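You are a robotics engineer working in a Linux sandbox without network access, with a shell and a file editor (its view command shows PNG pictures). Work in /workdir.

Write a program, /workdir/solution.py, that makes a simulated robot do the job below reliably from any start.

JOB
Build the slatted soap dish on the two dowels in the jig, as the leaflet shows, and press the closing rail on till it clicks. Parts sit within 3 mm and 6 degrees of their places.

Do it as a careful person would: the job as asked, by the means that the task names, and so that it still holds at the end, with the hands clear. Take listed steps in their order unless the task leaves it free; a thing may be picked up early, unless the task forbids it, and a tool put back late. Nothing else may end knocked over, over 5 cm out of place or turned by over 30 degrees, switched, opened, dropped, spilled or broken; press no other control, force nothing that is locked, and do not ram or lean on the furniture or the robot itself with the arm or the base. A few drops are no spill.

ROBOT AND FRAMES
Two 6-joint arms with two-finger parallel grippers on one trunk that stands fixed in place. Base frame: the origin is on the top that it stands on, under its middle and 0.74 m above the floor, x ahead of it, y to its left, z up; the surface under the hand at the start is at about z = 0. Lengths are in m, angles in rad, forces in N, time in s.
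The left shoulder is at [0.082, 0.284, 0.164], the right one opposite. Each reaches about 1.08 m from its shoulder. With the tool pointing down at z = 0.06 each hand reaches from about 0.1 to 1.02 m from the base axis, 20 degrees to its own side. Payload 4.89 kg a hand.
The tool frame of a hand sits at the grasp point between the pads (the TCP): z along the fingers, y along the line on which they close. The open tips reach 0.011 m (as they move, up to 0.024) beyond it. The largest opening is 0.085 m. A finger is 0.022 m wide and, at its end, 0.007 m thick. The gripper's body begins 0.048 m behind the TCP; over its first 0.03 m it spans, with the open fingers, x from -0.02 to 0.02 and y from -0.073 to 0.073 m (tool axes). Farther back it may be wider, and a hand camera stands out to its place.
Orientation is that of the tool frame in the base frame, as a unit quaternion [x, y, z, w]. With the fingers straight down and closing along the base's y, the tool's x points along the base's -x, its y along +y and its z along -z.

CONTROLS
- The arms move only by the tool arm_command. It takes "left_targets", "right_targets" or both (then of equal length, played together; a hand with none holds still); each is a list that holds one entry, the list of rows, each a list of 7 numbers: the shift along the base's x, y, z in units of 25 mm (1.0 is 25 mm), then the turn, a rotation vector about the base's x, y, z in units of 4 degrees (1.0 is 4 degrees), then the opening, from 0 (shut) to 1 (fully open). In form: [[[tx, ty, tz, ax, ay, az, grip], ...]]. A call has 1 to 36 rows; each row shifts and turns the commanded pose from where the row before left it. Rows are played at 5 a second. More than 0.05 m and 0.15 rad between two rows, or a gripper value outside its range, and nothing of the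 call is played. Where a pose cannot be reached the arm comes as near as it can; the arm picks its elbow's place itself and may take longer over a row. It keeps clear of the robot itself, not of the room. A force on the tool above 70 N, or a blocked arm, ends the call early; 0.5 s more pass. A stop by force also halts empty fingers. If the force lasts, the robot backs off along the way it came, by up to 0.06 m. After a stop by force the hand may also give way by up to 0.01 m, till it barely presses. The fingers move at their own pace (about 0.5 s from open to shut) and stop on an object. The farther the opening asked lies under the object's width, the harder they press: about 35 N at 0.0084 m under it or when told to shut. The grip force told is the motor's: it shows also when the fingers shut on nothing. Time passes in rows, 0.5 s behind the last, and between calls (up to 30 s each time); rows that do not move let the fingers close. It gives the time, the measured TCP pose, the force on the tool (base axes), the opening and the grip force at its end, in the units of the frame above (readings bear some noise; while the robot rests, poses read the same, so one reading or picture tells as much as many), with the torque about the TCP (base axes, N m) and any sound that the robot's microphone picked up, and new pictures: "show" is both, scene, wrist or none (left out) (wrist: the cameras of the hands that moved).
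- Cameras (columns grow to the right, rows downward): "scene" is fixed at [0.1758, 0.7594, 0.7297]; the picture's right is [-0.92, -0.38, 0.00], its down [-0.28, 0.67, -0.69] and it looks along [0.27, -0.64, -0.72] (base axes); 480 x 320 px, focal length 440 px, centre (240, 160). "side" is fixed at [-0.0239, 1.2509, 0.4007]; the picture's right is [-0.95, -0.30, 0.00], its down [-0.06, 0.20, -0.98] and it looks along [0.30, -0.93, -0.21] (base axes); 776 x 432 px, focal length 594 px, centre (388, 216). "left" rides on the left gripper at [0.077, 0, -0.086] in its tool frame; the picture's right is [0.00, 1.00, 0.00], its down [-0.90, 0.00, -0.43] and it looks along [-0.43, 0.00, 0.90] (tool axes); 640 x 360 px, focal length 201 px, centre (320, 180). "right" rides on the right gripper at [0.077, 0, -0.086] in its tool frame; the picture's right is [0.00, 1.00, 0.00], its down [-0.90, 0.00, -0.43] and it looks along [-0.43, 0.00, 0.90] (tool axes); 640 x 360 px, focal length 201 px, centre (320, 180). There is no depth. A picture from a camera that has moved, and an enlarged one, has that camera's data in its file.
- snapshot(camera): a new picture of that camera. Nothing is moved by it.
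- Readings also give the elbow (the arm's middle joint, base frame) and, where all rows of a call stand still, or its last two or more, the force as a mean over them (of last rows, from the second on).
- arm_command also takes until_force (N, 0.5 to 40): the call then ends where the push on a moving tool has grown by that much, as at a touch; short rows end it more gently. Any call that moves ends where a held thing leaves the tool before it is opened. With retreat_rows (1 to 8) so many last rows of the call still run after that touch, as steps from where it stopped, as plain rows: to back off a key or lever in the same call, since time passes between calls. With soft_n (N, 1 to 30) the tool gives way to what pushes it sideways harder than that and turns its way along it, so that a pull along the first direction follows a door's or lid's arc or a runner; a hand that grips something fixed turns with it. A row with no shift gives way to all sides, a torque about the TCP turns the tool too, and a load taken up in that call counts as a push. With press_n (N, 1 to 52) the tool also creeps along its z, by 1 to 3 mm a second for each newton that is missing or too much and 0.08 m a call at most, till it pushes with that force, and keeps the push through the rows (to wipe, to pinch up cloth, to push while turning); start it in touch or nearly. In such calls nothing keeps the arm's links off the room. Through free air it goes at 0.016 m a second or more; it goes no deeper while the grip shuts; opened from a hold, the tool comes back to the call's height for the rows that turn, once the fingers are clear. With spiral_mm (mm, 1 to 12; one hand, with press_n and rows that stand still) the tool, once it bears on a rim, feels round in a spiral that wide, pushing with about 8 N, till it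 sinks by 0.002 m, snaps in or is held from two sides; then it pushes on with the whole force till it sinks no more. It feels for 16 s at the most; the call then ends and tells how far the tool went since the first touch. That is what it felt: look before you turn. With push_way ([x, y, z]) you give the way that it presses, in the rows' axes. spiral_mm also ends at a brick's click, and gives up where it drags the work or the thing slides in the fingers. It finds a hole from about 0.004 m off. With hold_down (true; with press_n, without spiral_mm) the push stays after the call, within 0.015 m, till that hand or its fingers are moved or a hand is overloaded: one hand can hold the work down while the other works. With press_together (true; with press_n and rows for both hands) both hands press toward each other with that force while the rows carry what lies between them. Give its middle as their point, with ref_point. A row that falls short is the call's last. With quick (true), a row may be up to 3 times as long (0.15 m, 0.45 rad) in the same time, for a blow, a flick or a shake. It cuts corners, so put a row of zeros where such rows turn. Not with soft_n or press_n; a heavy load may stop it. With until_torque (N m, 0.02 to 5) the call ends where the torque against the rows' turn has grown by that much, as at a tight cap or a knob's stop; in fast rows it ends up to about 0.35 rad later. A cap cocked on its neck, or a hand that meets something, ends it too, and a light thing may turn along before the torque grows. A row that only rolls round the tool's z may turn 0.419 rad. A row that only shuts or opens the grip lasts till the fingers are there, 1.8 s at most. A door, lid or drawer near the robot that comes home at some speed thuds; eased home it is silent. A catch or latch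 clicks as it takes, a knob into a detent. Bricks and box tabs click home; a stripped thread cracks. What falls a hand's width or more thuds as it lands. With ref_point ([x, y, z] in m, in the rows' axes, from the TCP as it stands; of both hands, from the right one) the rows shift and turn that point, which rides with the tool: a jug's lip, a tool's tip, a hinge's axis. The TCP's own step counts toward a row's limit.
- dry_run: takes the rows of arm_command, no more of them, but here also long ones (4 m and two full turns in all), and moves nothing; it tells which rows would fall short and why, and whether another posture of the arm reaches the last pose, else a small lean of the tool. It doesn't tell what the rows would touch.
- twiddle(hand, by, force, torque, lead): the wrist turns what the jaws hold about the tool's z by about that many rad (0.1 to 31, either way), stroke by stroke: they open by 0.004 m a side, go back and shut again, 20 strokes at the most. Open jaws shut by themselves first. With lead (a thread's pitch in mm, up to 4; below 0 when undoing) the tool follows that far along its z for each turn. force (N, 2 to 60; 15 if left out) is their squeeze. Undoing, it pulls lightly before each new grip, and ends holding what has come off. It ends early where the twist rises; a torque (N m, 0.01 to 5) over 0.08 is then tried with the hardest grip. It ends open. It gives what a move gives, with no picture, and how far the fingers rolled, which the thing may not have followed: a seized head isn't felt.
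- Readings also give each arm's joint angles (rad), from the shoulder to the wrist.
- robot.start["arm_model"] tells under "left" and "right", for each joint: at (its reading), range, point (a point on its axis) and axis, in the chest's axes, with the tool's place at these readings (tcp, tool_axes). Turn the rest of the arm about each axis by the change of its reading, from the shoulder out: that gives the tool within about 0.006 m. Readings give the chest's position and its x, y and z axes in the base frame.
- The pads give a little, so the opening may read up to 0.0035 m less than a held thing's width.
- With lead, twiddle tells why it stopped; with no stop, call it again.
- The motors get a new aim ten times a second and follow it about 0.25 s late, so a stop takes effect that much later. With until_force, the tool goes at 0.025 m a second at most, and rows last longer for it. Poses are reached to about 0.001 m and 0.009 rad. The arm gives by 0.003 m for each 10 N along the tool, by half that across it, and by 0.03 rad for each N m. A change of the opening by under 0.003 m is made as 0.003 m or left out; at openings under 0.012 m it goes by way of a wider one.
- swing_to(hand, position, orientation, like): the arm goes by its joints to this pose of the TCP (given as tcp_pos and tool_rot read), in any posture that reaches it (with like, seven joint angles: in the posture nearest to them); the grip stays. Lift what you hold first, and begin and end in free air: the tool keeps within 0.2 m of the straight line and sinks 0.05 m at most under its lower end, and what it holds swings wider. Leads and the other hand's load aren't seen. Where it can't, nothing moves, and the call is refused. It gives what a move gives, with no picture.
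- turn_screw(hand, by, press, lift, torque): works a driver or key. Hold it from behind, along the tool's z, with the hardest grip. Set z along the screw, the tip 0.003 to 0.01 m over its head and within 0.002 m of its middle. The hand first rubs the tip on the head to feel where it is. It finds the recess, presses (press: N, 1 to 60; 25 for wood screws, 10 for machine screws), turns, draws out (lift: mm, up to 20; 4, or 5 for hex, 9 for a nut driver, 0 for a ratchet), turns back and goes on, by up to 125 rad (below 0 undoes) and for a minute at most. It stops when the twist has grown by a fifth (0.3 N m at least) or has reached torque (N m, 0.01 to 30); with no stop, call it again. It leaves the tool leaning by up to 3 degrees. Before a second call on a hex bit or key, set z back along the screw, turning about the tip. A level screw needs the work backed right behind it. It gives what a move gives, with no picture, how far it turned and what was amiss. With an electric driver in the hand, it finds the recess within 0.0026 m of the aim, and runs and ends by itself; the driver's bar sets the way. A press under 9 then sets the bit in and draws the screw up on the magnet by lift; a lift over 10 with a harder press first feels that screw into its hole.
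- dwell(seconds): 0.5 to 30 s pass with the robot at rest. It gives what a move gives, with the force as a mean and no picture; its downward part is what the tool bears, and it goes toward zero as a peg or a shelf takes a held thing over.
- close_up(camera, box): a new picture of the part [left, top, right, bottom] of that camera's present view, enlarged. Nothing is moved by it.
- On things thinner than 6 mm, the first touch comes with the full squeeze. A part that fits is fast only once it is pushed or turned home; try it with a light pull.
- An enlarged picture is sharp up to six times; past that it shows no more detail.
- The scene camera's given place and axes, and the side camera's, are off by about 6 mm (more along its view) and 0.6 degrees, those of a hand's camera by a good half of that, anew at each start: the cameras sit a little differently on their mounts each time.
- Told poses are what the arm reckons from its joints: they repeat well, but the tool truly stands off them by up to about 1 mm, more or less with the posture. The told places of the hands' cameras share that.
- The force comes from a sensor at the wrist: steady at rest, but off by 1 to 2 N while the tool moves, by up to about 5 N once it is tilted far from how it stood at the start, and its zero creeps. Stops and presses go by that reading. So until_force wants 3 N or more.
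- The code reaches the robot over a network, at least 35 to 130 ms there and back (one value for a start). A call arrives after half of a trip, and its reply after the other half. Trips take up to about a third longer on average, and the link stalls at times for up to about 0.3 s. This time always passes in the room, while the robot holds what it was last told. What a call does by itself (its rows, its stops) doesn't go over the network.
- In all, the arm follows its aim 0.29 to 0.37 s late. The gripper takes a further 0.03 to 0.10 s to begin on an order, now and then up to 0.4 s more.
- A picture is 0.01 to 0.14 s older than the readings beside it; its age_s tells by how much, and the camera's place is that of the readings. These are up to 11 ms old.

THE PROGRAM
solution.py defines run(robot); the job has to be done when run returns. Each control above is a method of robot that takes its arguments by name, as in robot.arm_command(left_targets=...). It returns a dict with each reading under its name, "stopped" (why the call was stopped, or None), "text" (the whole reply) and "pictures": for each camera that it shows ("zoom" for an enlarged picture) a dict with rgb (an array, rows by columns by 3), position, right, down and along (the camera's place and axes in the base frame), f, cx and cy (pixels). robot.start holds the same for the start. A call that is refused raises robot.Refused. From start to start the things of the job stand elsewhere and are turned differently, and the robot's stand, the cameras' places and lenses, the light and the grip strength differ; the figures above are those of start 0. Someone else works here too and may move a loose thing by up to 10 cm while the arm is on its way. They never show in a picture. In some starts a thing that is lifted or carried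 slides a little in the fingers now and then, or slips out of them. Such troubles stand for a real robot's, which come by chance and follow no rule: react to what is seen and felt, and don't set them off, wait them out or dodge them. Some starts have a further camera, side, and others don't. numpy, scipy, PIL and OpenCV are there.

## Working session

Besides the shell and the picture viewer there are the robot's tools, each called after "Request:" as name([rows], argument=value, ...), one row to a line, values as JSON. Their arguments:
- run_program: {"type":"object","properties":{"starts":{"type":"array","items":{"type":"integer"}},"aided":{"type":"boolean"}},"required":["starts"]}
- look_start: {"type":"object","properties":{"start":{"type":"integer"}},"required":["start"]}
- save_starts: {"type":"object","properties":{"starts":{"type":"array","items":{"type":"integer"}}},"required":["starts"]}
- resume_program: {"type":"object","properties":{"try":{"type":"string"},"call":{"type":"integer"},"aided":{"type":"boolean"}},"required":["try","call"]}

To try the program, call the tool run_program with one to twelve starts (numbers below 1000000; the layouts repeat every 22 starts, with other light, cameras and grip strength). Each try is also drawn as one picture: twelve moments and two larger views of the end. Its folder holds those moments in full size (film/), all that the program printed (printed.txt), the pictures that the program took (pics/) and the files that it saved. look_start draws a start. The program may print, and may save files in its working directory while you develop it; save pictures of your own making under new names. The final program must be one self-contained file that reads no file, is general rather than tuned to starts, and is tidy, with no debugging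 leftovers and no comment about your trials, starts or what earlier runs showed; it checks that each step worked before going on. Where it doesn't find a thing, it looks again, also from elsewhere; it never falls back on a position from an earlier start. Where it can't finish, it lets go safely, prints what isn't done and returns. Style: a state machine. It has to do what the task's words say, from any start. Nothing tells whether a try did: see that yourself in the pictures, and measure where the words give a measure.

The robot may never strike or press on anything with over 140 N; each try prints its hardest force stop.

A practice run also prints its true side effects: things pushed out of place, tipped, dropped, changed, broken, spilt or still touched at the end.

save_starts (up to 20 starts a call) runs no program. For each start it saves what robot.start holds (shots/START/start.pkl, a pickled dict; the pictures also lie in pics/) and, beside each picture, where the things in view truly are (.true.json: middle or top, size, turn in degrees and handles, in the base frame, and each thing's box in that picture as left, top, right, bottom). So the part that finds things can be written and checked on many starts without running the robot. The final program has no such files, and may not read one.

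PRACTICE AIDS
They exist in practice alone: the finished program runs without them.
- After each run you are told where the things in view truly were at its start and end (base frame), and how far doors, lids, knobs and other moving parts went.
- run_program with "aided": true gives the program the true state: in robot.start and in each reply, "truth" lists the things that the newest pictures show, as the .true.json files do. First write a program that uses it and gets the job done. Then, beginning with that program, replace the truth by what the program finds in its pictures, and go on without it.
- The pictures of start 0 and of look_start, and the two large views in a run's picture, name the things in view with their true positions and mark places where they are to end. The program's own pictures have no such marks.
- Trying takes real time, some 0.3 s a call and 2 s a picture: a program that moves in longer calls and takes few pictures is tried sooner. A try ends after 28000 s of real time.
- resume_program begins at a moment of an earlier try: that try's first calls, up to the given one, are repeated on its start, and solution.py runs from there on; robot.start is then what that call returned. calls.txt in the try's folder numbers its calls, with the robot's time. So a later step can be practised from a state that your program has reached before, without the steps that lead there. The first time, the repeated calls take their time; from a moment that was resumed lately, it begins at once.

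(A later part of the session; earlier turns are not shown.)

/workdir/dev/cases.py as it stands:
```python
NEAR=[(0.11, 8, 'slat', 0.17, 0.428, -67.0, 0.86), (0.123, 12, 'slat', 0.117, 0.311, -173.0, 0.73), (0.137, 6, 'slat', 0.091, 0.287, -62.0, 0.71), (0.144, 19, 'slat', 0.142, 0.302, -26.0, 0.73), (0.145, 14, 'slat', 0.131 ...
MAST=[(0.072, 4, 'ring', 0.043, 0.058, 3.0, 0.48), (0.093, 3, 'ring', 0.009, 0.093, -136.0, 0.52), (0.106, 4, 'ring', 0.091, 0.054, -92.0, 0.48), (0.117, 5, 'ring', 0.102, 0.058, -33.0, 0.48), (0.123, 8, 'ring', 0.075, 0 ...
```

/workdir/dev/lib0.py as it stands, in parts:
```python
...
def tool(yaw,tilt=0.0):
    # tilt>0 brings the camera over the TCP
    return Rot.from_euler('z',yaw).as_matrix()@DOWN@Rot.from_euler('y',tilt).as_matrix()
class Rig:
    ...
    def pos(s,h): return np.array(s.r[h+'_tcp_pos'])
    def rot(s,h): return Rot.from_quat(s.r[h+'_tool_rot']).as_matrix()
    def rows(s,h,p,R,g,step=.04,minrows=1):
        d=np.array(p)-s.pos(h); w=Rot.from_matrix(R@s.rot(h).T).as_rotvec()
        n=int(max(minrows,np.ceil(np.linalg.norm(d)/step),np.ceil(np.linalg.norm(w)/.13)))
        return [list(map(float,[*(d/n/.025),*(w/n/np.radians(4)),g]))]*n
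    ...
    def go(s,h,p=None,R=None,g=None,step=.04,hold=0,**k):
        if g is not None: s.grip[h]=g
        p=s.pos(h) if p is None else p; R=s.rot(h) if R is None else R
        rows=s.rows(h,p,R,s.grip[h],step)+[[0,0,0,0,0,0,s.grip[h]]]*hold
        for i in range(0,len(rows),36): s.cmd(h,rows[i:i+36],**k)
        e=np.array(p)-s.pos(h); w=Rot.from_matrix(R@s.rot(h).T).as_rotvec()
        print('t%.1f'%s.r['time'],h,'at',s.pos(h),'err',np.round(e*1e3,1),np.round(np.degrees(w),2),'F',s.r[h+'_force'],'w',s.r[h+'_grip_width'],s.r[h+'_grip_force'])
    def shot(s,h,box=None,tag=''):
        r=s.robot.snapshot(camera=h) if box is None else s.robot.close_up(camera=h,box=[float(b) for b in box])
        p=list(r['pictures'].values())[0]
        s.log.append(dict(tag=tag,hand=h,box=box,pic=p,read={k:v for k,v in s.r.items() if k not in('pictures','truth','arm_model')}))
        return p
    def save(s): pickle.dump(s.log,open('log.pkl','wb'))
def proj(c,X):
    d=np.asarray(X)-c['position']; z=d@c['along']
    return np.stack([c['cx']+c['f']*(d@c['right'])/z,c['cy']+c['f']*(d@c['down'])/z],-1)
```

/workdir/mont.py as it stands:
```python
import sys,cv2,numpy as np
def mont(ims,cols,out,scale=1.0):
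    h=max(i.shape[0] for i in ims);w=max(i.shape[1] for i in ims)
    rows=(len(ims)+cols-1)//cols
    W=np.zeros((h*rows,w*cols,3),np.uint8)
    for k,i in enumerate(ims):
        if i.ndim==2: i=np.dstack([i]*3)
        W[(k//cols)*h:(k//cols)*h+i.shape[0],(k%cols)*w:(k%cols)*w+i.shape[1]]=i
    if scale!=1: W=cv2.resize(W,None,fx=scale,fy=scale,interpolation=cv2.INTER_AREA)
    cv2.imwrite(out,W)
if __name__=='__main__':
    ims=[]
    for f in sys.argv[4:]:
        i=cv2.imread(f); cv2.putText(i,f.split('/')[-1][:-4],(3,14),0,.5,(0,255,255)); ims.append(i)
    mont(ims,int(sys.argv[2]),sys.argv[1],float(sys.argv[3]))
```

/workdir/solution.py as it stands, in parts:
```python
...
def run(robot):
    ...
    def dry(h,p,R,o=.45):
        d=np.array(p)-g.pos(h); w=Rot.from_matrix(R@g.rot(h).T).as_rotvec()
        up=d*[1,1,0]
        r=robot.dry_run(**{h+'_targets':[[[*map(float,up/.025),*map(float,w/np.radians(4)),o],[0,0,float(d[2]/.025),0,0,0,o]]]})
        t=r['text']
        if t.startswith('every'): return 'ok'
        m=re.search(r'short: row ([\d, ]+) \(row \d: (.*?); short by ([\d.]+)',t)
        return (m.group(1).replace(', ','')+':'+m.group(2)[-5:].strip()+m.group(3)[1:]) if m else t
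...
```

```bash
cd /workdir; d=$(ls -d runs/* | tail -1); grep -v '^t[0-9]' $d/out.txt | tr -d "'(),"; python3 mont.py pics/m.png 2 .8 $(ls $d/pics/*side.png | tail -3) $(ls $d/pics/*right.png | tail -1)
```

```text
origin 12:body.047
4 ring 0.043 0.058 [0 2:body.079 60 2:body.105 120 12:lder.023 -60 2:body.17 -120 2:body.004 -179 2:body.042]
3 ring 0.009 0.093 [0 2:body.074 60 2:body.232 120 12:lder.03 -60 ok -120 ok -179 2:body.074]
4 ring 0.091 0.054 [0 ok 60 ok 120 12:lder.011 -60 2:body.033 -120 ok -179 ok]
5 ring 0.102 0.058 [0 ok 60 ok 120 12:lder.008 -60 ok -120 ok -179 ok]
8 ring 0.075 0.097 [0 ok 60 ok 120 12:lder.01 -60 ok -120 ok -179 ok]
2 ring 0.123 0.02 [0 ok 60 ok 120 12:lder.008 -60 ok -120 ok -179 ok]
20 ring 0.049 -0.116 [0 ok 60 ok 120 12:lder.042 -60 ok -120 ok -179 ok]
20 rail 0.134 0.007 [-26 ok -206 12:lder.039]
4 ring 0.133 0.035 [0 ok 60 ok 120 12:lder.005 -60 ok -120 ok -179 ok]
2 ring 0.137 -0.025 [0 ok 60 ok 120 12:lder.01 -60 ok -120 ok -179 ok]
5 ring 0.051 -0.135 [0 ok 60 ok 120 12:lder.044 -60 ok -120 ok -179 ok]
10 ring 0.13 0.063 [0 ok 60 ok 120 2:lder.252 -60 ok -120 ok -179 ok]
9 slat 0.119 0.093 [-63 ok 117 ok]
12 slat 0.139 0.058 [10 ok -170 ok]
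4 ring 0.118 -0.102 [0 ok 60 ok 120 12:lder.023 -60 ok -120 ok -179 ok]
6 rail 0.009 0.156 [25 ok -155 ok]
10 ring 0.141 -0.078 [0 ok 60 ok 120 12:lder.015 -60 ok -120 ok -179 ok]
22 ring 0.155 0.043 [0 ok 60 ok 120 ok -60 ok -120 ok -179 ok]
5 ring 0.144 -0.081 [0 ok 60 ok 120 12:lder.015 -60 ok -120 ok -179 ok]
15 slat 0.123 0.11 [0 ok -180 ok]
5 slat 0.002 0.169 [-64 ok 116 12:lder.019]
21 ring 0.162 -0.054 [0 ok 60 ok 120 12:lder.009 -60 ok -120 ok -179 ok]
1 ring 0.161 0.06 [0 ok 60 ok 120 ok -60 ok -120 ok -179 ok]
20 slat 0.029 0.17 [79 ok -101 ok]
4 ring 0.174 -0.014 [0 ok 60 ok 120 12:lder.004 -60 ok -120 ok -179 ok]
13 slat 0.056 0.169 [-38 ok 142 12:lder.032]
6 ring 0.17 -0.059 [0 ok 60 ok 120 12:lder.008 -60 ok -120 ok -179 ok]
9 ring 0.106 -0.201 [0 ok 60 ok 120 12:lder.039 -60 ok -120 ok -179 ok]
theta 50 [-0.824 -0.147 0.0 1.672 1.525 1.574 -0.3]
> 8 0.11 0.17 0.428 113 12:r arm.237 12:r arm.196 12:r arm.237 12:r arm.197
> 12 0.123 0.117 0.311 7 12:r arm.173 12:r arm.153 12:r arm.172 12:r arm.152
> 6 0.137 0.091 0.287 118 12:r arm.17 12:r arm.13 12:r arm.17 12:r arm.13
> 19 0.144 0.142 0.302 -26 12:r arm.151 12:r arm.114 12:r arm.149 12:r arm.113
> 14 0.145 0.131 0.294 82 12:r arm.15 12:r arm.122 12:r arm.151 12:r arm.123
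> 9 0.146 0.203 0.393 133 12:r arm.183 12:r arm.136 12:r arm.184 12:r arm.138
> 7 0.151 0.087 0.271 -11 12:r arm.159 12:r arm.129 12:r arm.159 12:r arm.129
> 3 0.152 0.21 0.445 26 12:r arm.221 12:r arm.207 12:r arm.22 12:r arm.206
> 17 0.152 0.21 0.396 114 12:r arm.181 12:r arm.136 12:r arm.182 12:r arm.14
> 3 0.161 0.081 0.26 -29 12:r arm.154 12:r arm.117 12:r arm.153 12:r arm.117
> 15 0.163 0.173 0.302 -4 12:r arm.131 12:r arm.102 12:r arm.131 12:r arm.101
> 10 0.168 0.155 0.282 57 12:r arm.126 12:r arm.114 12:r arm.126 12:r arm.114
> 5 0.183 0.167 0.271 124 12:r arm.109 12:r arm.07 12:r arm.111 12:r arm.07
> 11 0.183 0.239 0.382 57 12:r arm.144 12:r arm.153 12:r arm.144 12:r arm.153
theta 90 [-1.578 -0.145 0.0 1.67 1.524 1.569 -0.304]
> 8 0.11 0.17 0.428 113 12:r arm.2 12:r arm.161 12:r arm.2 12:r arm.161
> 12 0.123 0.117 0.311 7 12:r arm.091 12:r arm.091 12:r arm.093 12:r arm.091
> 6 0.137 0.091 0.287 118 12:r arm.059 1:r arm.004 12:r arm.059 12:r arm.005
> 19 0.144 0.142 0.302 -26 12:r arm.079 12:r arm.055 12:r arm.078 12:r arm.054
> 14 0.145 0.131 0.294 82 12:r arm.071 12:r arm.018 12:r arm.072 12:r arm.02
> 9 0.146 0.203 0.393 133 12:r arm.158 12:r arm.123 12:r arm.158 12:r arm.123
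> 7 0.151 0.087 0.271 -11 12:r arm.033 12:r arm.033 12:r arm.033 12:r arm.033
> 3 0.152 0.21 0.445 26 12:r arm.207 12:r arm.216 12:r arm.207 12:r arm.215
> 17 0.152 0.21 0.396 114 12:r arm.16 12:r arm.12 12:r arm.16 12:r arm.121
> 3 0.161 0.081 0.26 -29 12:r arm.023 ok 12:r arm.021 ok
> 15 0.163 0.173 0.302 -4 12:r arm.074 12:r arm.065 12:r arm.074 12:r arm.065
> 10 0.168 0.155 0.282 57 12:r arm.056 12:r arm.011 12:r arm.056 12:lder.028
> 5 0.183 0.167 0.271 124 12:r arm.042 ok 12:r arm.042 1:r arm.004
> 11 0.183 0.239 0.382 57 12:r arm.139 12:r arm.166 12:r arm.139 12:r arm.166
theta 130 [-2.274 -0.145 0.0 1.669 1.522 1.571 -0.3]
> 8 0.11 0.17 0.428 113 12:r arm.116 12:r arm.075 12:r arm.118 12:r arm.076
> 12 0.123 0.117 0.311 7 12:r arm.039 12:r arm.031 12:r arm.04 12:r arm.032
> 6 0.137 0.091 0.287 118 1:r arm.009 ok 12:r arm.009 ok
> 19 0.144 0.142 0.302 -26 12:r arm.025 ok 12:r arm.024 ok
> 14 0.145 0.131 0.294 82 12:r arm.019 ok 12:r arm.02 ok
> 9 0.146 0.203 0.393 133 12:r arm.066 12:r arm.029 12:r arm.066 12:r arm.031
> 7 0.151 0.087 0.271 -11 2:body.03 ok 2:body.035 ok
> 3 0.152 0.21 0.445 26 12:r arm.113 12:r arm.116 12:r arm.114 12:r arm.115
> 17 0.152 0.21 0.396 114 12:r arm.067 12:r arm.026 12:r arm.068 12:r arm.028
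> 3 0.161 0.081 0.26 -29 2:body.013 ok 2:body.013 ok
> 15 0.163 0.173 0.302 -4 12:r arm.012 ok 12:r arm.013 ok
> 10 0.168 0.155 0.282 57 2:body.017 ok 12:lder.028 12:lder.028
> 5 0.183 0.167 0.271 124 ok ok ok ok
> 11 0.183 0.239 0.382 57 12:r arm.044 12:r arm.062 12:r arm.045 12:r arm.063
```

View /workdir/pics/m.png

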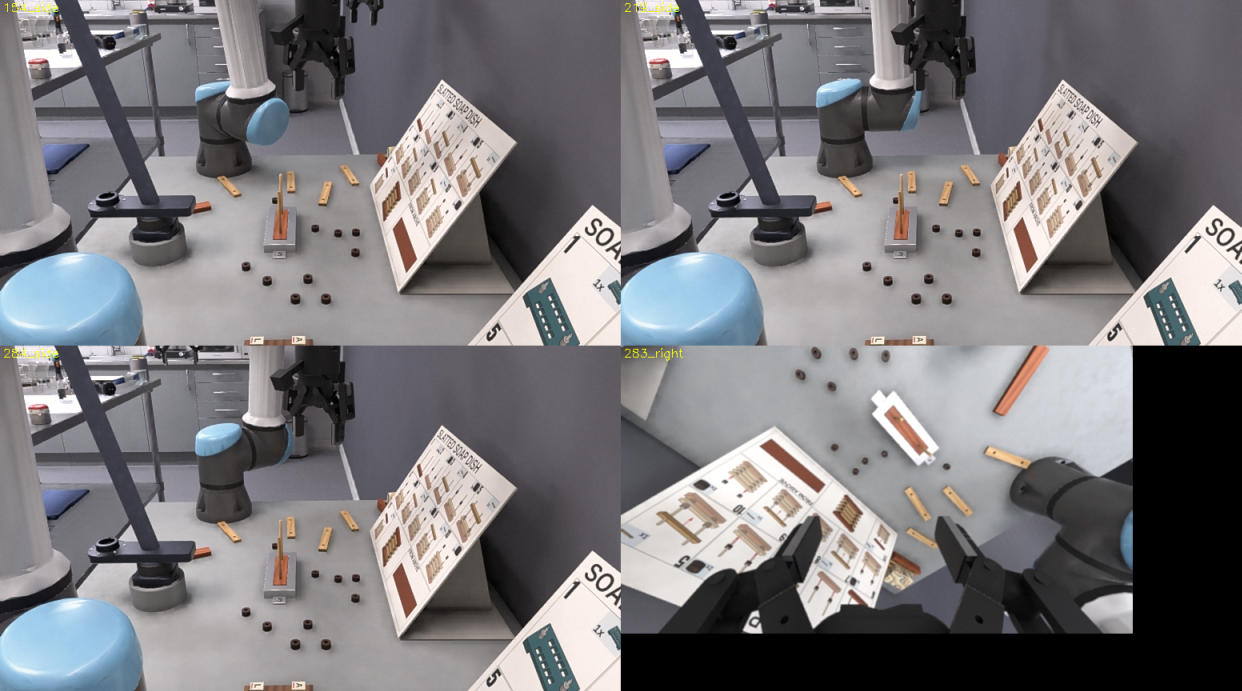

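```bash
cd /workdir
cat > dev/e6.py <<'E'
import io,sys,re
MOUNT=np.array([.077,0,-.086])
def box_of(c,pts,margin=8):
    uv=proj(c,pts); lo=uv.min(0)-margin; hi=uv.max(0)+margin
    w=max((hi[0]-lo[0])/2,(hi[1]-lo[1])/2*16/9,320/6); hh=w*9/16; u,v=(lo+hi)/2
    u=np.clip(u,w,640-w); v=np.clip(v,hh,360-hh)
    return [u-w,v-hh,u+w,v+hh]
def cam(g,h):
    R=g.rot(h); p=g.pos(h)
    return dict(position=p+R@MOUNT,right=R@[0,1,0],down=R@[-.903,0,-.429],along=R@[-.429,0,.903],f=200.9,cx=320,cy=180)
def run(robot):
    g=Rig(robot); h='left'
    out=open('out.txt','w'); so=sys.stdout; sys.stdout=out
    T={}
    def note():
        for t in robot.snapshot(camera=h)['truth']: T[(t['name'],tuple(t['centre']))]=t
    g.go('right',[*g.pos('right')[:2],0.38]); g.go('right',[0.35,-0.7,0.38],tool(-.8))
    g.go(h,[*g.pos(h)[:2],0.36])
    g.go(h,[0.45,0.25,0.36],tool(0))
    g.go(h,[0.40,0.12,0.33],tool(0,-.05),hold=1)
    g.shot(h,[0,20,320,200],'survey'); g.shot(h,[320,20,640,200],'survey')
    g.go(h,[0.335,0.12,0.31],tool(0,.443),hold=1); note()
    g.shot(h,[0,10,320,190],'survey'); g.shot(h,[320,10,640,190],'survey')
    J=[t for t in T.values() if t['name']=='dowelled rail']
    if J:
        c=np.array(J[0]['centre']); psi=np.radians(J[0]['yaw']%180-180); u=np.array([np.cos(psi),np.sin(psi),0]); c[2]=.02
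        pts=np.array([c+s*.062*u for s in(-1,1)]+[c+s*.044*u+[0,0,.093] for s in(-1,1)])
        for dy,tilt,ang in ((90,30,-5),(90,-15,38),(90,0,20),(180,0,8),(45,10,10),(-60,0,12),(0,25,-12),(0,0,8)):
            R=tool(psi+np.radians(dy),np.radians(tilt)); fw=Rot.from_euler('z',psi+np.radians(dy)).apply([1,0,0])
            C=c+[0,0,.04]+.2*(np.cos(np.radians(ang))*np.array([0,0,1])-np.sin(np.radians(ang))*fw)
            p=C-R@MOUNT; p[2]=max(p[2],.15)
            g.go(h,p,R,hold=1); g.shot(h,box_of(cam(g,h),pts),'jig')
    g.log.append(dict(tag='truth',things=list(T.values())))
    g.save()
    if robot.start['left_tcp_pos']==[0.5645, 0.3662, 0.3486]:
        g.go(h,[0.4,0.3,0.2],tool(0))
        def dry(steps,o=.5):
            p,R=g.pos(h),g.rot(h); rows=[]
            for q,yaw,tilt in steps:
                Q=tool(yaw,tilt); w=Rot.from_matrix(Q@R.T).as_rotvec()
                rows.append([*map(float,(q-p)/.025),*map(float,w/np.radians(4)),o]); p,R=q,Q
            t=robot.dry_run(left_targets=[rows])['text']
            if t.startswith('every'): return 'ok'
            m=re.search(r'short: row ([\d, ]+) \(row \d: (.*?); short by ([\d.]+)',t)
            return (m.group(1).replace(', ','')+m.group(2)[-4:].strip()) if m else t
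        for r,s,n,x,y,yaw,r2 in NEAR[:30]+[(0,4,'ring',.043,.058,a,0) for a in (30,50,70)]:
            B=np.array([.06,.42,0]) if n!='ring' else np.zeros(3)
            P=np.array([x,y,0]); u=np.array([np.cos(np.radians(yaw)),np.sin(np.radians(yaw)),0]); u*=np.sign(u@(P-B))
            ya=np.arctan2(u[1],u[0]); res=[]
            for off in (0,.04) if n!='ring' else (0,):
              for tilt in (15,25,35,45):
                tl=np.radians(tilt); R=tool(ya,tl)
                G=P+off*u+[0,0,.002]-R@[-.011,0,.024]
                H=G-.06*R[:,2]; rad=(H-B)*[1,1,0]; 
                gate=B+rad/np.linalg.norm(rad)*max(np.linalg.norm(rad),.3)+[0,0,.16]
                res.append(dry([(gate,ya/2,tl),(gate,ya,tl),(H,ya,tl),(G,ya,tl)]))
              res.append('|')
            print('>',s,r,int(np.degrees(np.arccos(u@(P-B)/np.linalg.norm(P-B)))),int(np.degrees(ya)),*res)
    sys.stdout=so; out.close()
E
cat dev/lib0.py dev/cases.py dev/e6.py > solution.py
```

```text
(no output)
```

Request:
run_program(starts=[0,1,2,3,4,5,6,7,8,9,10,11], aided=true)

```text
start 0: the program ran to its end; ended at 74 s after 280 calls; force stops 0; side effects: none; picture: runs/009_start0/film.png
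truly, at the start (base frame, m): spacer ring middle [0.26, 0.006, 0.005], turned -118.0 degrees; spacer ring middle [0.345, -0.055, 0.005], turned 82.0 degrees; dish slat middle [0.204, 0.193, 0.004], turned -124.0 degrees; spacer ring middle [0.449, 0.156, 0.005], turned 40.0 degrees; spacer ring middle [0.394, 0.112, 0.005], turned -3.0 degrees; spacer ring middle [0.408, 0.193, 0.005], turned 75.0 degrees; spacer ring middle [0.218, 0.057, 0.005], turned 61.0 degrees; dish slat middle [0.302, 0.321, 0.004], turned -80.0 degrees; spacer ring middle [0.288, -0.058, 0.005], turned -123.0 degrees; spacer ring middle [0.155, 0.043, 0.005], turned 119.0 degrees; dish slat middle [0.435, 0.295, 0.004], turned 121.0 degrees; spacer ring middle [0.183, -0.127, 0.005], turned -33.0 degrees; spacer ring middle [0.389, -0.172, 0.005], turned -5.0 degrees; closing rail middle [0.457, 0.005, 0.006], turned -63.0 degrees; leaflet middle [0.614, 0.141, 0.133], turned -89.0 degrees; letter a block middle [0.366, -0.226, 0.02], turned -90.0 degrees
truly, at the end (base frame, m): spacer ring middle [0.26, 0.006, 0.005], turned -118.0 degrees; spacer ring middle [0.345, -0.055, 0.005], turned 82.0 degrees; dish slat middle [0.204, 0.193, 0.004], turned -124.0 degrees; spacer ring middle [0.449, 0.156, 0.005], turned 40.0 degrees; spacer ring middle [0.394, 0.112, 0.005], turned -3.0 degrees; dish slat middle [0.07, 0.215, 0.004], turned -85.0 degrees; spacer ring middle [0.408, 0.193, 0.005], turned 75.0 degrees; spacer ring middle [0.218, 0.057, 0.005], turned 61.0 degrees; dish slat middle [0.302, 0.321, 0.004], turned -80.0 degrees; spacer ring middle [0.288, -0.058, 0.005], turned -123.0 degrees; spacer ring middle [0.155, 0.043, 0.005], turned 119.0 degrees; dish slat middle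 [0.435, 0.295, 0.004], turned 121.0 degrees; spacer ring middle [0.183, -0.127, 0.005], turned -33.0 degrees; spacer ring middle [0.389, -0.172, 0.005], turned -5.0 degrees; closing rail middle [0.457, 0.005, 0.006], turned -63.0 degrees; dowelled rail middle [0.328, 0.12, 0.059], turned -90.0 degrees

start 1: the program ran to its end; ended at 35 s after 27 calls; force stops 0; side effects: none; picture: runs/009_start1/film.png
truly, at the start (base frame, m): spacer ring middle [0.317, -0.065, 0.005], turned -164.0 degrees; spacer ring middle [0.208, 0.019, 0.005], turned -50.0 degrees; dish slat middle [0.429, 0.427, 0.004], turned 90.0 degrees; spacer ring middle [0.396, -0.061, 0.005], turned 67.0 degrees; spacer ring middle [0.31, -0.147, 0.005], turned -23.0 degrees; dish slat middle [0.458, 0.147, 0.004], turned -99.0 degrees; spacer ring middle [0.161, 0.06, 0.005], turned 127.0 degrees; spacer ring middle [0.183, 0.159, 0.005], turned 119.0 degrees; dish slat middle [0.261, 0.111, 0.004], turned -114.0 degrees; spacer ring middle [0.424, 0.06, 0.005], turned -86.0 degrees; spacer ring middle [0.257, -0.036, 0.005], turned 1.0 degrees; dish slat middle [0.433, 0.265, 0.004], turned 147.0 degrees; spacer ring middle [0.457, -0.085, 0.005], turned -74.0 degrees; spacer ring middle [0.445, 0.022, 0.005], turned 31.0 degrees; closing rail middle [0.251, 0.323, 0.006], turned -3.0 degrees; leaflet middle [0.618, 0.148, 0.133], turned -91.0 degrees
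truly, at the end (base frame, m): spacer ring middle [0.317, -0.065, 0.005], turned -164.0 degrees; spacer ring middle [0.208, 0.019, 0.005], turned -50.0 degrees; dish slat middle [0.429, 0.427, 0.004], turned 90.0 degrees; spacer ring middle [0.396, -0.061, 0.005], turned 67.0 degrees; spacer ring middle [0.31, -0.147, 0.005], turned -23.0 degrees; dish slat middle [0.458, 0.147, 0.004], turned -99.0 degrees; spacer ring middle [0.161, 0.06, 0.005], turned 127.0 degrees; spacer ring middle [0.183, 0.159, 0.005], turned 119.0 degrees; dish slat middle [0.261, 0.111, 0.004], turned -114.0 degrees; spacer ring middle [0.424, 0.06, 0.005], turned -86.0 degrees; spacer ring middle [0.257, -0.036, 0.005], turned 1.0 degrees; dish slat middle [0.433, 0.265, 0.004], turned 147.0 degrees; spacer ring middle [0.457, -0.085, 0.005], turned -74.0 degrees; spacer ring middle [0.445, 0.022, 0.005], turned 31.0 degrees; closing rail middle [0.251, 0.323, 0.006], turned -3.0 degrees; dowelled rail middle [0.328, 0.12, 0.059], turned -90.0 degrees

start 2: the program ran to its end; ended at 36 s after 27 calls; force stops 0; side effects: none; picture: runs/009_start2/film.png
truly, at the start (base frame, m): spacer ring middle [0.282, -0.082, 0.005], turned 91.0 degrees; spacer ring middle [0.339, -0.158, 0.005], turned -179.0 degrees; dish slat middle [0.076, 0.229, 0.004], turned 118.0 degrees; spacer ring middle [0.445, -0.145, 0.005], turned 9.0 degrees; spacer ring middle [0.25, -0.027, 0.005], turned -162.0 degrees; dish slat middle [0.256, 0.293, 0.004], turned 172.0 degrees; spacer ring middle [0.429, 0.148, 0.005], turned -150.0 degrees; spacer ring middle [0.464, 0.096, 0.005], turned -106.0 degrees; dish slat middle [0.229, 0.112, 0.004], turned -141.0 degrees; spacer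 ring middle [0.123, 0.02, 0.005], turned 81.0 degrees; spacer ring middle [0.137, -0.025, 0.005], turned 52.0 degrees; dish slat middle [0.375, 0.404, 0.004], turned -36.0 degrees; spacer ring middle [0.495, -0.125, 0.005], turned -62.0 degrees; spacer ring middle [0.325, -0.036, 0.005], turned 59.0 degrees; closing rail middle [0.373, 0.263, 0.006], turned -80.0 degrees; leaflet middle [0.627, 0.076, 0.133], turned -91.0 degrees
truly, at the end (base frame, m): spacer ring middle [0.282, -0.082, 0.005], turned 91.0 degrees; spacer ring middle [0.339, -0.158, 0.005], turned -179.0 degrees; dish slat middle [0.076, 0.229, 0.004], turned 118.0 degrees; spacer ring middle [0.445, -0.145, 0.005], turned 9.0 degrees; spacer ring middle [0.25, -0.027, 0.005], turned -162.0 degrees; dish slat middle [0.256, 0.293, 0.004], turned 172.0 degrees; spacer ring middle [0.429, 0.148, 0.005], turned -150.0 degrees; spacer ring middle [0.464, 0.096, 0.005], turned -106.0 degrees; dish slat middle [0.229, 0.112, 0.004], turned -141.0 degrees; spacer ring middle [0.123, 0.02, 0.005], turned 81.0 degrees; spacer ring middle [0.137, -0.025, 0.005], turned 52.0 degrees; dish slat middle [0.375, 0.404, 0.004], turned -36.0 degrees; spacer ring middle [0.495, -0.125, 0.005], turned -62.0 degrees; spacer ring middle [0.325, -0.036, 0.005], turned 59.0 degrees; closing rail middle [0.373, 0.263, 0.006], turned -80.0 degrees; dowelled rail middle [0.328, 0.12, 0.059], turned -90.0 degrees

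start 3: the program ran to its end; ended at 39 s after 27 calls; force stops 0; side effects: none; picture: runs/009_start3/film.png
truly, at the start (base frame, m): spacer ring middle [0.361, 0.205, 0.005], turned -22.0 degrees; spacer ring middle [0.236, -0.038, 0.005], turned 154.0 degrees; dish slat middle [0.21, 0.445, 0.004], turned -154.0 degrees; spacer ring middle [0.357, 0.353, 0.005], turned 84.0 degrees; spacer ring middle [0.194, 0.03, 0.005], turned -175.0 degrees; dish slat middle [0.081, 0.26, 0.004], turned -29.0 degrees; spacer ring middle [0.39, 0.279, 0.005], turned -39.0 degrees; spacer ring middle [0.362, 0.073, 0.005], turned -97.0 degrees; dish slat middle [0.308, 0.392, 0.004], turned -103.0 degrees; spacer ring middle [0.369, 0.125, 0.005], turned -162.0 degrees; spacer ring middle [0.404, 0.193, 0.005], turned 12.0 degrees; dish slat middle [0.472, 0.452, 0.004], turned -81.0 degrees; spacer ring middle [0.319, 0.008, 0.005], turned -177.0 degrees; spacer ring middle [0.009, 0.093, 0.005], turned -136.0 degrees; closing rail middle [0.177, 0.124, 0.006], turned 84.0 degrees; leaflet middle [0.583, 0.161, 0.133], turned -89.0 degrees
truly, at the end (base frame, m): spacer ring middle [0.361, 0.205, 0.005], turned -22.0 degrees; spacer ring middle [0.236, -0.038, 0.005], turned 154.0 degrees; dish slat middle [0.21, 0.445, 0.004], turned -154.0 degrees; spacer ring middle [0.357, 0.353, 0.005], turned 84.0 degrees; spacer ring middle [0.194, 0.03, 0.005], turned -175.0 degrees; dish slat middle [0.081, 0.26, 0.004], turned -29.0 degrees; spacer ring middle [0.39, 0.279, 0.005], turned -39.0 degrees; spacer ring middle [0.362, 0.073, 0.005], turned -97.0 degrees; dish slat middle [0.308, 0.392, 0.004], turned -103.0 degrees; spacer ring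 middle [0.369, 0.125, 0.005], turned -162.0 degrees; spacer ring middle [0.404, 0.193, 0.005], turned 12.0 degrees; dish slat middle [0.472, 0.452, 0.004], turned -81.0 degrees; spacer ring middle [0.319, 0.008, 0.005], turned -177.0 degrees; spacer ring middle [0.009, 0.093, 0.005], turned -136.0 degrees; closing rail middle [0.177, 0.124, 0.006], turned 84.0 degrees; dowelled rail middle [0.278, 0.17, 0.059], turned -90.0 degrees

start 4: the program ran to its end; ended at 12 s after 11 calls; force stops 0; side effects: none; picture: runs/009_start4/film.png
truly, at the start (base frame, m): spacer ring middle [0.043, 0.058, 0.005], turned 3.0 degrees; spacer ring middle [0.133, 0.035, 0.005], turned 20.0 degrees; dish slat middle [0.248, -0.11, 0.004], turned 176.0 degrees; spacer ring middle [0.196, -0.169, 0.005], turned -28.0 degrees; spacer ring middle [0.319, 0.122, 0.005], turned -83.0 degrees; dish slat middle [0.108, 0.18, 0.004], turned 31.0 degrees; spacer ring middle [0.302, 0.04, 0.005], turned -136.0 degrees; spacer ring middle [0.091, 0.054, 0.005], turned -92.0 degrees; dish slat middle [0.236, 0.249, 0.004], turned -92.0 degrees; spacer ring middle [0.269, -0.062, 0.005], turned -121.0 degrees; spacer ring middle [0.174, -0.014, 0.005], turned -179.0 degrees; dish slat middle [0.264, 0.412, 0.004], turned 85.0 degrees; spacer ring middle [0.321, -0.207, 0.005], turned 51.0 degrees; spacer ring middle [0.118, -0.102, 0.005], turned 83.0 degrees; closing rail middle [0.377, 0.173, 0.006], turned 108.0 degrees; leaflet middle [0.522, 0.07, 0.133], turned -90.0 degrees
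truly, at the end (base frame, m): spacer ring middle [0.043, 0.058, 0.005], turned 3.0 degrees; spacer ring middle [0.133, 0.035, 0.005], turned 20.0 degrees; dish slat middle [0.248, -0.11, 0.004], turned 176.0 degrees; spacer ring middle [0.196, -0.169, 0.005], turned -28.0 degrees; spacer ring middle [0.319, 0.122, 0.005], turned -83.0 degrees; dish slat middle [0.108, 0.18, 0.004], turned 31.0 degrees; spacer ring middle [0.302, 0.04, 0.005], turned -136.0 degrees; spacer ring middle [0.091, 0.054, 0.005], turned -92.0 degrees; dish slat middle [0.236, 0.249, 0.004], turned -92.0 degrees; spacer ring middle [0.269, -0.062, 0.005], turned -121.0 degrees; spacer ring middle [0.174, -0.014, 0.005], turned -179.0 degrees; dish slat middle [0.264, 0.412, 0.004], turned 85.0 degrees; spacer ring middle [0.321, -0.207, 0.005], turned 51.0 degrees; spacer ring middle [0.118, -0.102, 0.005], turned 83.0 degrees; closing rail middle [0.377, 0.173, 0.006], turned 108.0 degrees; leaflet middle [0.522, 0.07, 0.133], turned -90.0 degrees

start 5: the program ran to its end; ended at 12 s after 11 calls; force stops 0; side effects: none; picture: runs/009_start5/film.png
truly, at the start (base frame, m): spacer ring middle [0.311, -0.118, 0.005], turned -57.0 degrees; spacer ring middle [0.442, -0.178, 0.005], turned 53.0 degrees; dish slat middle [0.167, 0.271, 0.004], turned 124.0 degrees; spacer ring middle [0.298, 0.186, 0.005], turned -136.0 degrees; spacer ring middle [0.144, -0.081, 0.005], turned 86.0 degrees; dish slat middle [0.002, 0.169, 0.004], turned -64.0 degrees; spacer ring middle [0.102, 0.058, 0.005], turned -33.0 degrees; spacer ring middle [0.177, -0.163, 0.005], turned -53.0 degrees; dish slat middle [0.253, 0.297, 0.004], turned 83.0 degrees; spacer ring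 middle [0.363, 0.25, 0.005], turned -148.0 degrees; spacer ring middle [0.274, -0.106, 0.005], turned -108.0 degrees; dish slat middle [0.351, 0.386, 0.004], turned -1.0 degrees; spacer ring middle [0.389, -0.103, 0.005], turned 131.0 degrees; spacer ring middle [0.051, -0.135, 0.005], turned -134.0 degrees; closing rail middle [0.325, -0.013, 0.006], turned -80.0 degrees; leaflet middle [0.521, 0.063, 0.133], turned -88.0 degrees
truly, at the end (base frame, m): spacer ring middle [0.311, -0.118, 0.005], turned -57.0 degrees; spacer ring middle [0.442, -0.178, 0.005], turned 53.0 degrees; dish slat middle [0.167, 0.271, 0.004], turned 124.0 degrees; spacer ring middle [0.298, 0.186, 0.005], turned -136.0 degrees; spacer ring middle [0.144, -0.081, 0.005], turned 86.0 degrees; dish slat middle [0.002, 0.169, 0.004], turned -64.0 degrees; spacer ring middle [0.102, 0.058, 0.005], turned -33.0 degrees; spacer ring middle [0.177, -0.163, 0.005], turned -53.0 degrees; dish slat middle [0.253, 0.297, 0.004], turned 83.0 degrees; spacer ring middle [0.363, 0.25, 0.005], turned -148.0 degrees; spacer ring middle [0.274, -0.106, 0.005], turned -108.0 degrees; dish slat middle [0.351, 0.386, 0.004], turned -1.0 degrees; spacer ring middle [0.389, -0.103, 0.005], turned 131.0 degrees; spacer ring middle [0.051, -0.135, 0.005], turned -134.0 degrees; closing rail middle [0.325, -0.013, 0.006], turned -80.0 degrees; leaflet middle [0.521, 0.063, 0.133], turned -88.0 degrees

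start 6: the program ran to its end; ended at 11 s after 11 calls; force stops 0; side effects: none; picture: runs/009_start6/film.png
truly, at the start (base frame, m): spacer ring middle [0.28, -0.099, 0.005], turned 143.0 degrees; spacer ring middle [0.298, 0.074, 0.005], turned 115.0 degrees; dish slat middle [0.091, 0.287, 0.004], turned -62.0 degrees; spacer ring middle [0.343, 0.053, 0.005], turned -104.0 degrees; spacer ring middle [0.37, -0.019, 0.005], turned -39.0 degrees; dish slat middle [0.392, 0.349, 0.004], turned 100.0 degrees; spacer ring middle [0.26, -0.152, 0.005], turned 126.0 degrees; spacer ring middle [0.209, 0.204, 0.005], turned 59.0 degrees; dish slat middle [0.242, 0.311, 0.004], turned -87.0 degrees; spacer ring middle [0.309, -0.154, 0.005], turned 25.0 degrees; spacer ring middle [0.379, 0.055, 0.005], turned 79.0 degrees; dish slat middle [0.326, 0.241, 0.004], turned -100.0 degrees; spacer ring middle [0.17, -0.059, 0.005], turned -135.0 degrees; spacer ring middle [0.211, -0.103, 0.005], turned -96.0 degrees; closing rail middle [0.009, 0.156, 0.006], turned -155.0 degrees; leaflet middle [0.528, 0.069, 0.133], turned -91.0 degrees
truly, at the end (base frame, m): spacer ring middle [0.28, -0.099, 0.005], turned 143.0 degrees; spacer ring middle [0.298, 0.074, 0.005], turned 115.0 degrees; dish slat middle [0.091, 0.287, 0.004], turned -62.0 degrees; spacer ring middle [0.343, 0.053, 0.005], turned -104.0 degrees; spacer ring middle [0.37, -0.019, 0.005], turned -39.0 degrees; dish slat middle [0.392, 0.349, 0.004], turned 100.0 degrees; spacer ring middle [0.26, -0.152, 0.005], turned 126.0 degrees; spacer ring middle [0.209, 0.204, 0.005], turned 59.0 degrees; dish slat middle [0.242, 0.311, 0.004], turned -87.0 degrees; spacer ring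 middle [0.309, -0.154, 0.005], turned 25.0 degrees; spacer ring middle [0.379, 0.055, 0.005], turned 79.0 degrees; dish slat middle [0.326, 0.241, 0.004], turned -100.0 degrees; spacer ring middle [0.17, -0.059, 0.005], turned -135.0 degrees; spacer ring middle [0.211, -0.103, 0.005], turned -96.0 degrees; closing rail middle [0.009, 0.156, 0.006], turned -155.0 degrees; leaflet middle [0.528, 0.069, 0.133], turned -91.0 degrees

start 7: the program ran to its end; ended at 35 s after 27 calls; force stops 0; side effects: none; picture: runs/009_start7/film.png
truly, at the start (base frame, m): spacer ring middle [0.35, -0.065, 0.005], turned 98.0 degrees; spacer ring middle [0.217, 0.162, 0.005], turned -127.0 degrees; dish slat middle [0.223, 0.249, 0.004], turned 40.0 degrees; spacer ring middle [0.41, 0.166, 0.005], turned 58.0 degrees; spacer ring middle [0.387, -0.068, 0.005], turned -79.0 degrees; dish slat middle [0.449, 0.398, 0.004], turned 175.0 degrees; spacer ring middle [0.317, -0.028, 0.005], turned -127.0 degrees; spacer ring middle [0.435, 0.1, 0.005], turned -110.0 degrees; dish slat middle [0.34, 0.352, 0.004], turned -97.0 degrees; spacer ring middle [0.391, 0.081, 0.005], turned -137.0 degrees; spacer ring middle [0.29, 0.01, 0.005], turned -161.0 degrees; dish slat middle [0.087, 0.271, 0.004], turned 169.0 degrees; spacer ring middle [0.369, -0.137, 0.005], turned -34.0 degrees; spacer ring middle [0.444, 0.011, 0.005], turned 76.0 degrees; closing rail middle [0.254, -0.107, 0.006], turned -76.0 degrees; leaflet middle [0.6, 0.144, 0.133], turned -93.0 degrees
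truly, at the end (base frame, m): spacer ring middle [0.35, -0.065, 0.005], turned 98.0 degrees; spacer ring middle [0.217, 0.162, 0.005], turned -127.0 degrees; dish slat middle [0.223, 0.249, 0.004], turned 40.0 degrees; spacer ring middle [0.41, 0.166, 0.005], turned 58.0 degrees; spacer ring middle [0.387, -0.068, 0.005], turned -79.0 degrees; dish slat middle [0.449, 0.398, 0.004], turned 175.0 degrees; spacer ring middle [0.317, -0.028, 0.005], turned -127.0 degrees; spacer ring middle [0.435, 0.1, 0.005], turned -110.0 degrees; dish slat middle [0.34, 0.352, 0.004], turned -97.0 degrees; spacer ring middle [0.391, 0.081, 0.005], turned -137.0 degrees; spacer ring middle [0.29, 0.01, 0.005], turned -161.0 degrees; dish slat middle [0.087, 0.271, 0.004], turned 169.0 degrees; spacer ring middle [0.369, -0.137, 0.005], turned -34.0 degrees; spacer ring middle [0.444, 0.011, 0.005], turned 76.0 degrees; closing rail middle [0.254, -0.107, 0.006], turned -76.0 degrees; dowelled rail middle [0.328, 0.12, 0.059], turned -90.0 degrees

start 8: the program ran to its end; ended at 37 s after 27 calls; force stops 0; side effects: none; picture: runs/009_start8/film.png
truly, at the start (base frame, m): spacer ring middle [0.367, -0.049, 0.005], turned 164.0 degrees; spacer ring middle [0.531, -0.083, 0.005], turned 160.0 degrees; dish slat middle [0.459, 0.272, 0.004], turned 63.0 degrees; spacer ring middle [0.075, 0.097, 0.005], turned 84.0 degrees; spacer ring middle [0.237, 0.156, 0.005], turned -6.0 degrees; dish slat middle [0.17, 0.428, 0.004], turned -67.0 degrees; spacer ring middle [0.268, 0.1, 0.005], turned -81.0 degrees; spacer ring middle [0.222, 0.229, 0.005], turned 157.0 degrees; dish slat middle [0.299, 0.39, 0.004], turned -77.0 degrees; spacer ring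 middle [0.377, 0.405, 0.005], turned 97.0 degrees; spacer ring middle [0.139, 0.186, 0.005], turned 155.0 degrees; dish slat middle [0.449, 0.504, 0.004], turned -54.0 degrees; spacer ring middle [0.395, 0.163, 0.005], turned -120.0 degrees; spacer ring middle [0.457, -0.033, 0.005], turned 179.0 degrees; closing rail middle [0.39, 0.052, 0.006], turned -147.0 degrees; leaflet middle [0.628, 0.247, 0.133], turned -92.0 degrees
truly, at the end (base frame, m): spacer ring middle [0.367, -0.049, 0.005], turned 164.0 degrees; spacer ring middle [0.531, -0.083, 0.005], turned 160.0 degrees; dish slat middle [0.459, 0.272, 0.004], turned 63.0 degrees; spacer ring middle [0.075, 0.097, 0.005], turned 84.0 degrees; spacer ring middle [0.237, 0.156, 0.005], turned -6.0 degrees; dish slat middle [0.17, 0.428, 0.004], turned -67.0 degrees; spacer ring middle [0.268, 0.1, 0.005], turned -81.0 degrees; spacer ring middle [0.222, 0.229, 0.005], turned 157.0 degrees; dish slat middle [0.299, 0.39, 0.004], turned -77.0 degrees; spacer ring middle [0.377, 0.405, 0.005], turned 97.0 degrees; spacer ring middle [0.139, 0.186, 0.005], turned 155.0 degrees; dish slat middle [0.449, 0.504, 0.004], turned -54.0 degrees; spacer ring middle [0.395, 0.163, 0.005], turned -120.0 degrees; spacer ring middle [0.457, -0.033, 0.005], turned 179.0 degrees; closing rail middle [0.39, 0.052, 0.006], turned -147.0 degrees; dowelled rail middle [0.328, 0.22, 0.059], turned -90.0 degrees

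start 9: the program ran to its end; ended at 35 s after 27 calls; force stops 0; side effects: none; picture: runs/009_start9/film.png
truly, at the start (base frame, m): spacer ring middle [0.302, -0.105, 0.005], turned 120.0 degrees; spacer ring middle [0.315, -0.147, 0.005], turned 86.0 degrees; dish slat middle [0.203, 0.393, 0.004], turned 133.0 degrees; spacer ring middle [0.153, -0.104, 0.005], turned -25.0 degrees; spacer ring middle [0.245, -0.062, 0.005], turned 95.0 degrees; dish slat middle [0.119, 0.093, 0.004], turned -63.0 degrees; spacer ring middle [0.412, 0.12, 0.005], turned -14.0 degrees; spacer ring middle [0.401, -0.115, 0.005], turned -63.0 degrees; dish slat middle [0.23, 0.258, 0.004], turned 143.0 degrees; spacer ring middle [0.106, -0.201, 0.005], turned -89.0 degrees; spacer ring middle [0.262, -0.121, 0.005], turned 95.0 degrees; dish slat middle [0.406, 0.239, 0.004], turned 102.0 degrees; spacer ring middle [0.347, 0.16, 0.005], turned -119.0 degrees; spacer ring middle [0.183, 0.068, 0.005], turned 90.0 degrees; closing rail middle [0.359, 0.016, 0.006], turned 57.0 degrees; leaflet middle [0.582, 0.057, 0.133], turned -89.0 degrees
truly, at the end (base frame, m): spacer ring middle [0.302, -0.105, 0.005], turned 120.0 degrees; spacer ring middle [0.315, -0.147, 0.005], turned 86.0 degrees; dish slat middle [0.203, 0.393, 0.004], turned 133.0 degrees; spacer ring middle [0.153, -0.104, 0.005], turned -25.0 degrees; spacer ring middle [0.245, -0.062, 0.005], turned 95.0 degrees; dish slat middle [0.119, 0.093, 0.004], turned -63.0 degrees; spacer ring middle [0.412, 0.12, 0.005], turned -14.0 degrees; spacer ring middle [0.401, -0.115, 0.005], turned -63.0 degrees; dish slat middle [0.23, 0.258, 0.004], turned 143.0 degrees; spacer ring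 middle [0.106, -0.201, 0.005], turned -89.0 degrees; spacer ring middle [0.262, -0.121, 0.005], turned 95.0 degrees; dish slat middle [0.406, 0.239, 0.004], turned 102.0 degrees; spacer ring middle [0.347, 0.16, 0.005], turned -119.0 degrees; spacer ring middle [0.183, 0.068, 0.005], turned 90.0 degrees; closing rail middle [0.359, 0.016, 0.006], turned 57.0 degrees; dowelled rail middle [0.278, 0.07, 0.059], turned -90.0 degrees

start 10: the program ran to its end; ended at 36 s after 27 calls; force stops 0; side effects: none; picture: runs/009_start10/film.png
truly, at the start (base frame, m): spacer ring middle [0.13, 0.063, 0.005], turned -7.0 degrees; spacer ring middle [0.209, -0.06, 0.005], turned -64.0 degrees; dish slat middle [0.262, 0.238, 0.004], turned 80.0 degrees; spacer ring middle [0.219, 0.147, 0.005], turned 97.0 degrees; spacer ring middle [0.241, -0.217, 0.005], turned 115.0 degrees; dish slat middle [0.155, 0.282, 0.004], turned 57.0 degrees; spacer ring middle [0.141, -0.078, 0.005], turned -116.0 degrees; spacer ring middle [0.268, -0.177, 0.005], turned 61.0 degrees; dish slat middle [0.303, 0.42, 0.004], turned -28.0 degrees; spacer ring middle [0.388, -0.109, 0.005], turned 10.0 degrees; spacer ring middle [0.297, -0.077, 0.005], turned 107.0 degrees; dish slat middle [0.384, 0.199, 0.004], turned 131.0 degrees; spacer ring middle [0.225, -0.165, 0.005], turned 73.0 degrees; spacer ring middle [0.169, 0.063, 0.005], turned -71.0 degrees; closing rail middle [0.378, 0.015, 0.006], turned 69.0 degrees; leaflet middle [0.572, 0.07, 0.133], turned -90.0 degrees
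truly, at the end (base frame, m): spacer ring middle [0.13, 0.063, 0.005], turned -7.0 degrees; spacer ring middle [0.209, -0.06, 0.005], turned -64.0 degrees; dish slat middle [0.262, 0.238, 0.004], turned 80.0 degrees; spacer ring middle [0.219, 0.147, 0.005], turned 97.0 degrees; spacer ring middle [0.241, -0.217, 0.005], turned 115.0 degrees; dish slat middle [0.155, 0.282, 0.004], turned 57.0 degrees; spacer ring middle [0.141, -0.078, 0.005], turned -116.0 degrees; spacer ring middle [0.268, -0.177, 0.005], turned 61.0 degrees; dish slat middle [0.303, 0.42, 0.004], turned -28.0 degrees; spacer ring middle [0.388, -0.109, 0.005], turned 10.0 degrees; spacer ring middle [0.297, -0.077, 0.005], turned 107.0 degrees; dish slat middle [0.384, 0.199, 0.004], turned 131.0 degrees; spacer ring middle [0.225, -0.165, 0.005], turned 73.0 degrees; spacer ring middle [0.169, 0.063, 0.005], turned -71.0 degrees; closing rail middle [0.378, 0.015, 0.006], turned 69.0 degrees; dowelled rail middle [0.278, 0.07, 0.059], turned -90.0 degrees

start 11: the program ran to its end; ended at 35 s after 27 calls; force stops 0; side effects: none; picture: runs/009_start11/film.png
truly, at the start (base frame, m): spacer ring middle [0.244, 0.123, 0.005], turned -170.0 degrees; spacer ring middle [0.392, 0.001, 0.005], turned -143.0 degrees; dish slat middle [0.239, 0.382, 0.004], turned -123.0 degrees; spacer ring middle [0.291, 0.198, 0.005], turned -162.0 degrees; spacer ring middle [0.496, -0.207, 0.005], turned -29.0 degrees; dish slat middle [0.371, 0.258, 0.004], turned -83.0 degrees; spacer ring middle [0.396, 0.154, 0.005], turned 64.0 degrees; spacer ring middle [0.42, 0.102, 0.005], turned -130.0 degrees; dish slat middle [0.464, 0.129, 0.004], turned 83.0 degrees; spacer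 ring middle [0.319, -0.097, 0.005], turned -148.0 degrees; spacer ring middle [0.262, -0.079, 0.005], turned -172.0 degrees; dish slat middle [0.447, 0.282, 0.004], turned 72.0 degrees; spacer ring middle [0.249, -0.017, 0.005], turned 92.0 degrees; spacer ring middle [0.437, -0.105, 0.005], turned -55.0 degrees; closing rail middle [0.17, 0.172, 0.006], turned 173.0 degrees; leaflet middle [0.622, 0.07, 0.133], turned -90.0 degrees
truly, at the end (base frame, m): spacer ring middle [0.244, 0.123, 0.005], turned -170.0 degrees; spacer ring middle [0.392, 0.001, 0.005], turned -143.0 degrees; dish slat middle [0.239, 0.382, 0.004], turned -123.0 degrees; spacer ring middle [0.291, 0.198, 0.005], turned -162.0 degrees; spacer ring middle [0.496, -0.207, 0.005], turned -29.0 degrees; dish slat middle [0.371, 0.258, 0.004], turned -83.0 degrees; spacer ring middle [0.396, 0.154, 0.005], turned 64.0 degrees; spacer ring middle [0.42, 0.102, 0.005], turned -130.0 degrees; dish slat middle [0.464, 0.129, 0.004], turned 83.0 degrees; spacer ring middle [0.319, -0.097, 0.005], turned -148.0 degrees; spacer ring middle [0.262, -0.079, 0.005], turned -172.0 degrees; dish slat middle [0.447, 0.282, 0.004], turned 72.0 degrees; spacer ring middle [0.249, -0.017, 0.005], turned 92.0 degrees; spacer ring middle [0.437, -0.105, 0.005], turned -55.0 degrees; closing rail middle [0.17, 0.172, 0.006], turned 173.0 degrees; dowelled rail middle [0.328, 0.07, 0.059], turned -90.0 degrees
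```

```bash
cd /workdir
grep '^>' runs/009_start0/out.txt | sed 's/body/b/g'; python3 - <<'E'
import pickle,sys,numpy as np,cv2
sys.path.insert(0,'.')
from mont import mont
L=pickle.load(open('runs/009_start8/log.pkl','rb'))
mont([l['pic']['rgb'][...,::-1].copy() for l in L if 'pic' in l],3,'pics/m.png',.75)
E
```

```text
> 8 0.11 71 -67 34b 34b 34b 34b | 34b 4b 4b 4b |
> 12 0.123 69 7 34b 34b 34b 4b | 34b 34b 4b 4b |
> 6 0.137 14 -62 34b 4b ok ok | 4b ok ok ok |
> 19 0.144 29 -26 34b 4b ok ok | 4b ok ok ok |
> 14 0.145 37 -98 34b 4b ok ok | 4b ok ok ok |
> 9 0.146 36 -47 34b 4b ok ok | 4b ok ok ok |
> 7 0.151 68 -11 34b 34b 4b 4b | 34b 4b 4b ok |
> 3 0.152 16 25 34b ok ok ok | ok ok ok ok |
> 17 0.152 56 -66 34b 4b ok ok | 4b ok ok ok |
> 3 0.161 53 -29 34b 34b 4b ok | 4b ok ok ok |
> 15 0.163 42 -4 34b 4b ok ok | 4b ok ok ok |
> 10 0.168 67 -123 4b 4b ok ok | 4b ok ok 34b |
> 5 0.183 1 -56 ok ok ok ok | ok ok ok ok |
> 11 0.183 68 57 34b 4b 4b ok | 4b ok ok ok |
> 2 0.192 23 -62 4b ok ok ok | ok ok ok ok |
> 17 0.201 42 2 4b ok ok ok | ok ok ok ok |
> 20 0.202 22 7 ok ok ok ok | ok ok ok ok |
> 4 0.204 87 85 4b 4b 4b ok | 4b ok ok ok |
> 22 0.205 2 -85 ok ok ok ok | ok ok ok ok |
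> 13 0.207 52 -57 ok ok ok ok | ok ok ok ok |
> 16 0.211 24 -18 ok ok ok ok | ok ok ok ok |
> 6 0.212 56 -87 ok ok ok ok | ok ok ok ok |
> 1 0.214 23 -3 ok ok ok ok | ok ok ok ok |
> 20 0.216 62 -114 4b ok ok ok | ok ok ok ok |
> 21 0.223 36 13 ok ok ok ok | ok ok ok ok |
> 19 0.228 77 70 ok ok ok ok | ok ok ok ok |
> 5 0.229 64 -97 ok ok ok ok | ok ok ok ok |
> 2 0.234 24 -7 ok ok ok ok | ok ok ok ok |
> 9 0.235 6 -36 ok ok ok ok | ok ok ok ok |
> 7 0.236 86 40 ok ok ok ok | ok ok ok ok |
> 4 0 23 29 4b ok ok ok |
> 4 0 3 50 234b 234b 1234b 1234b |
> 4 0 16 70 1234b 1234b 1234b 1234b |
```

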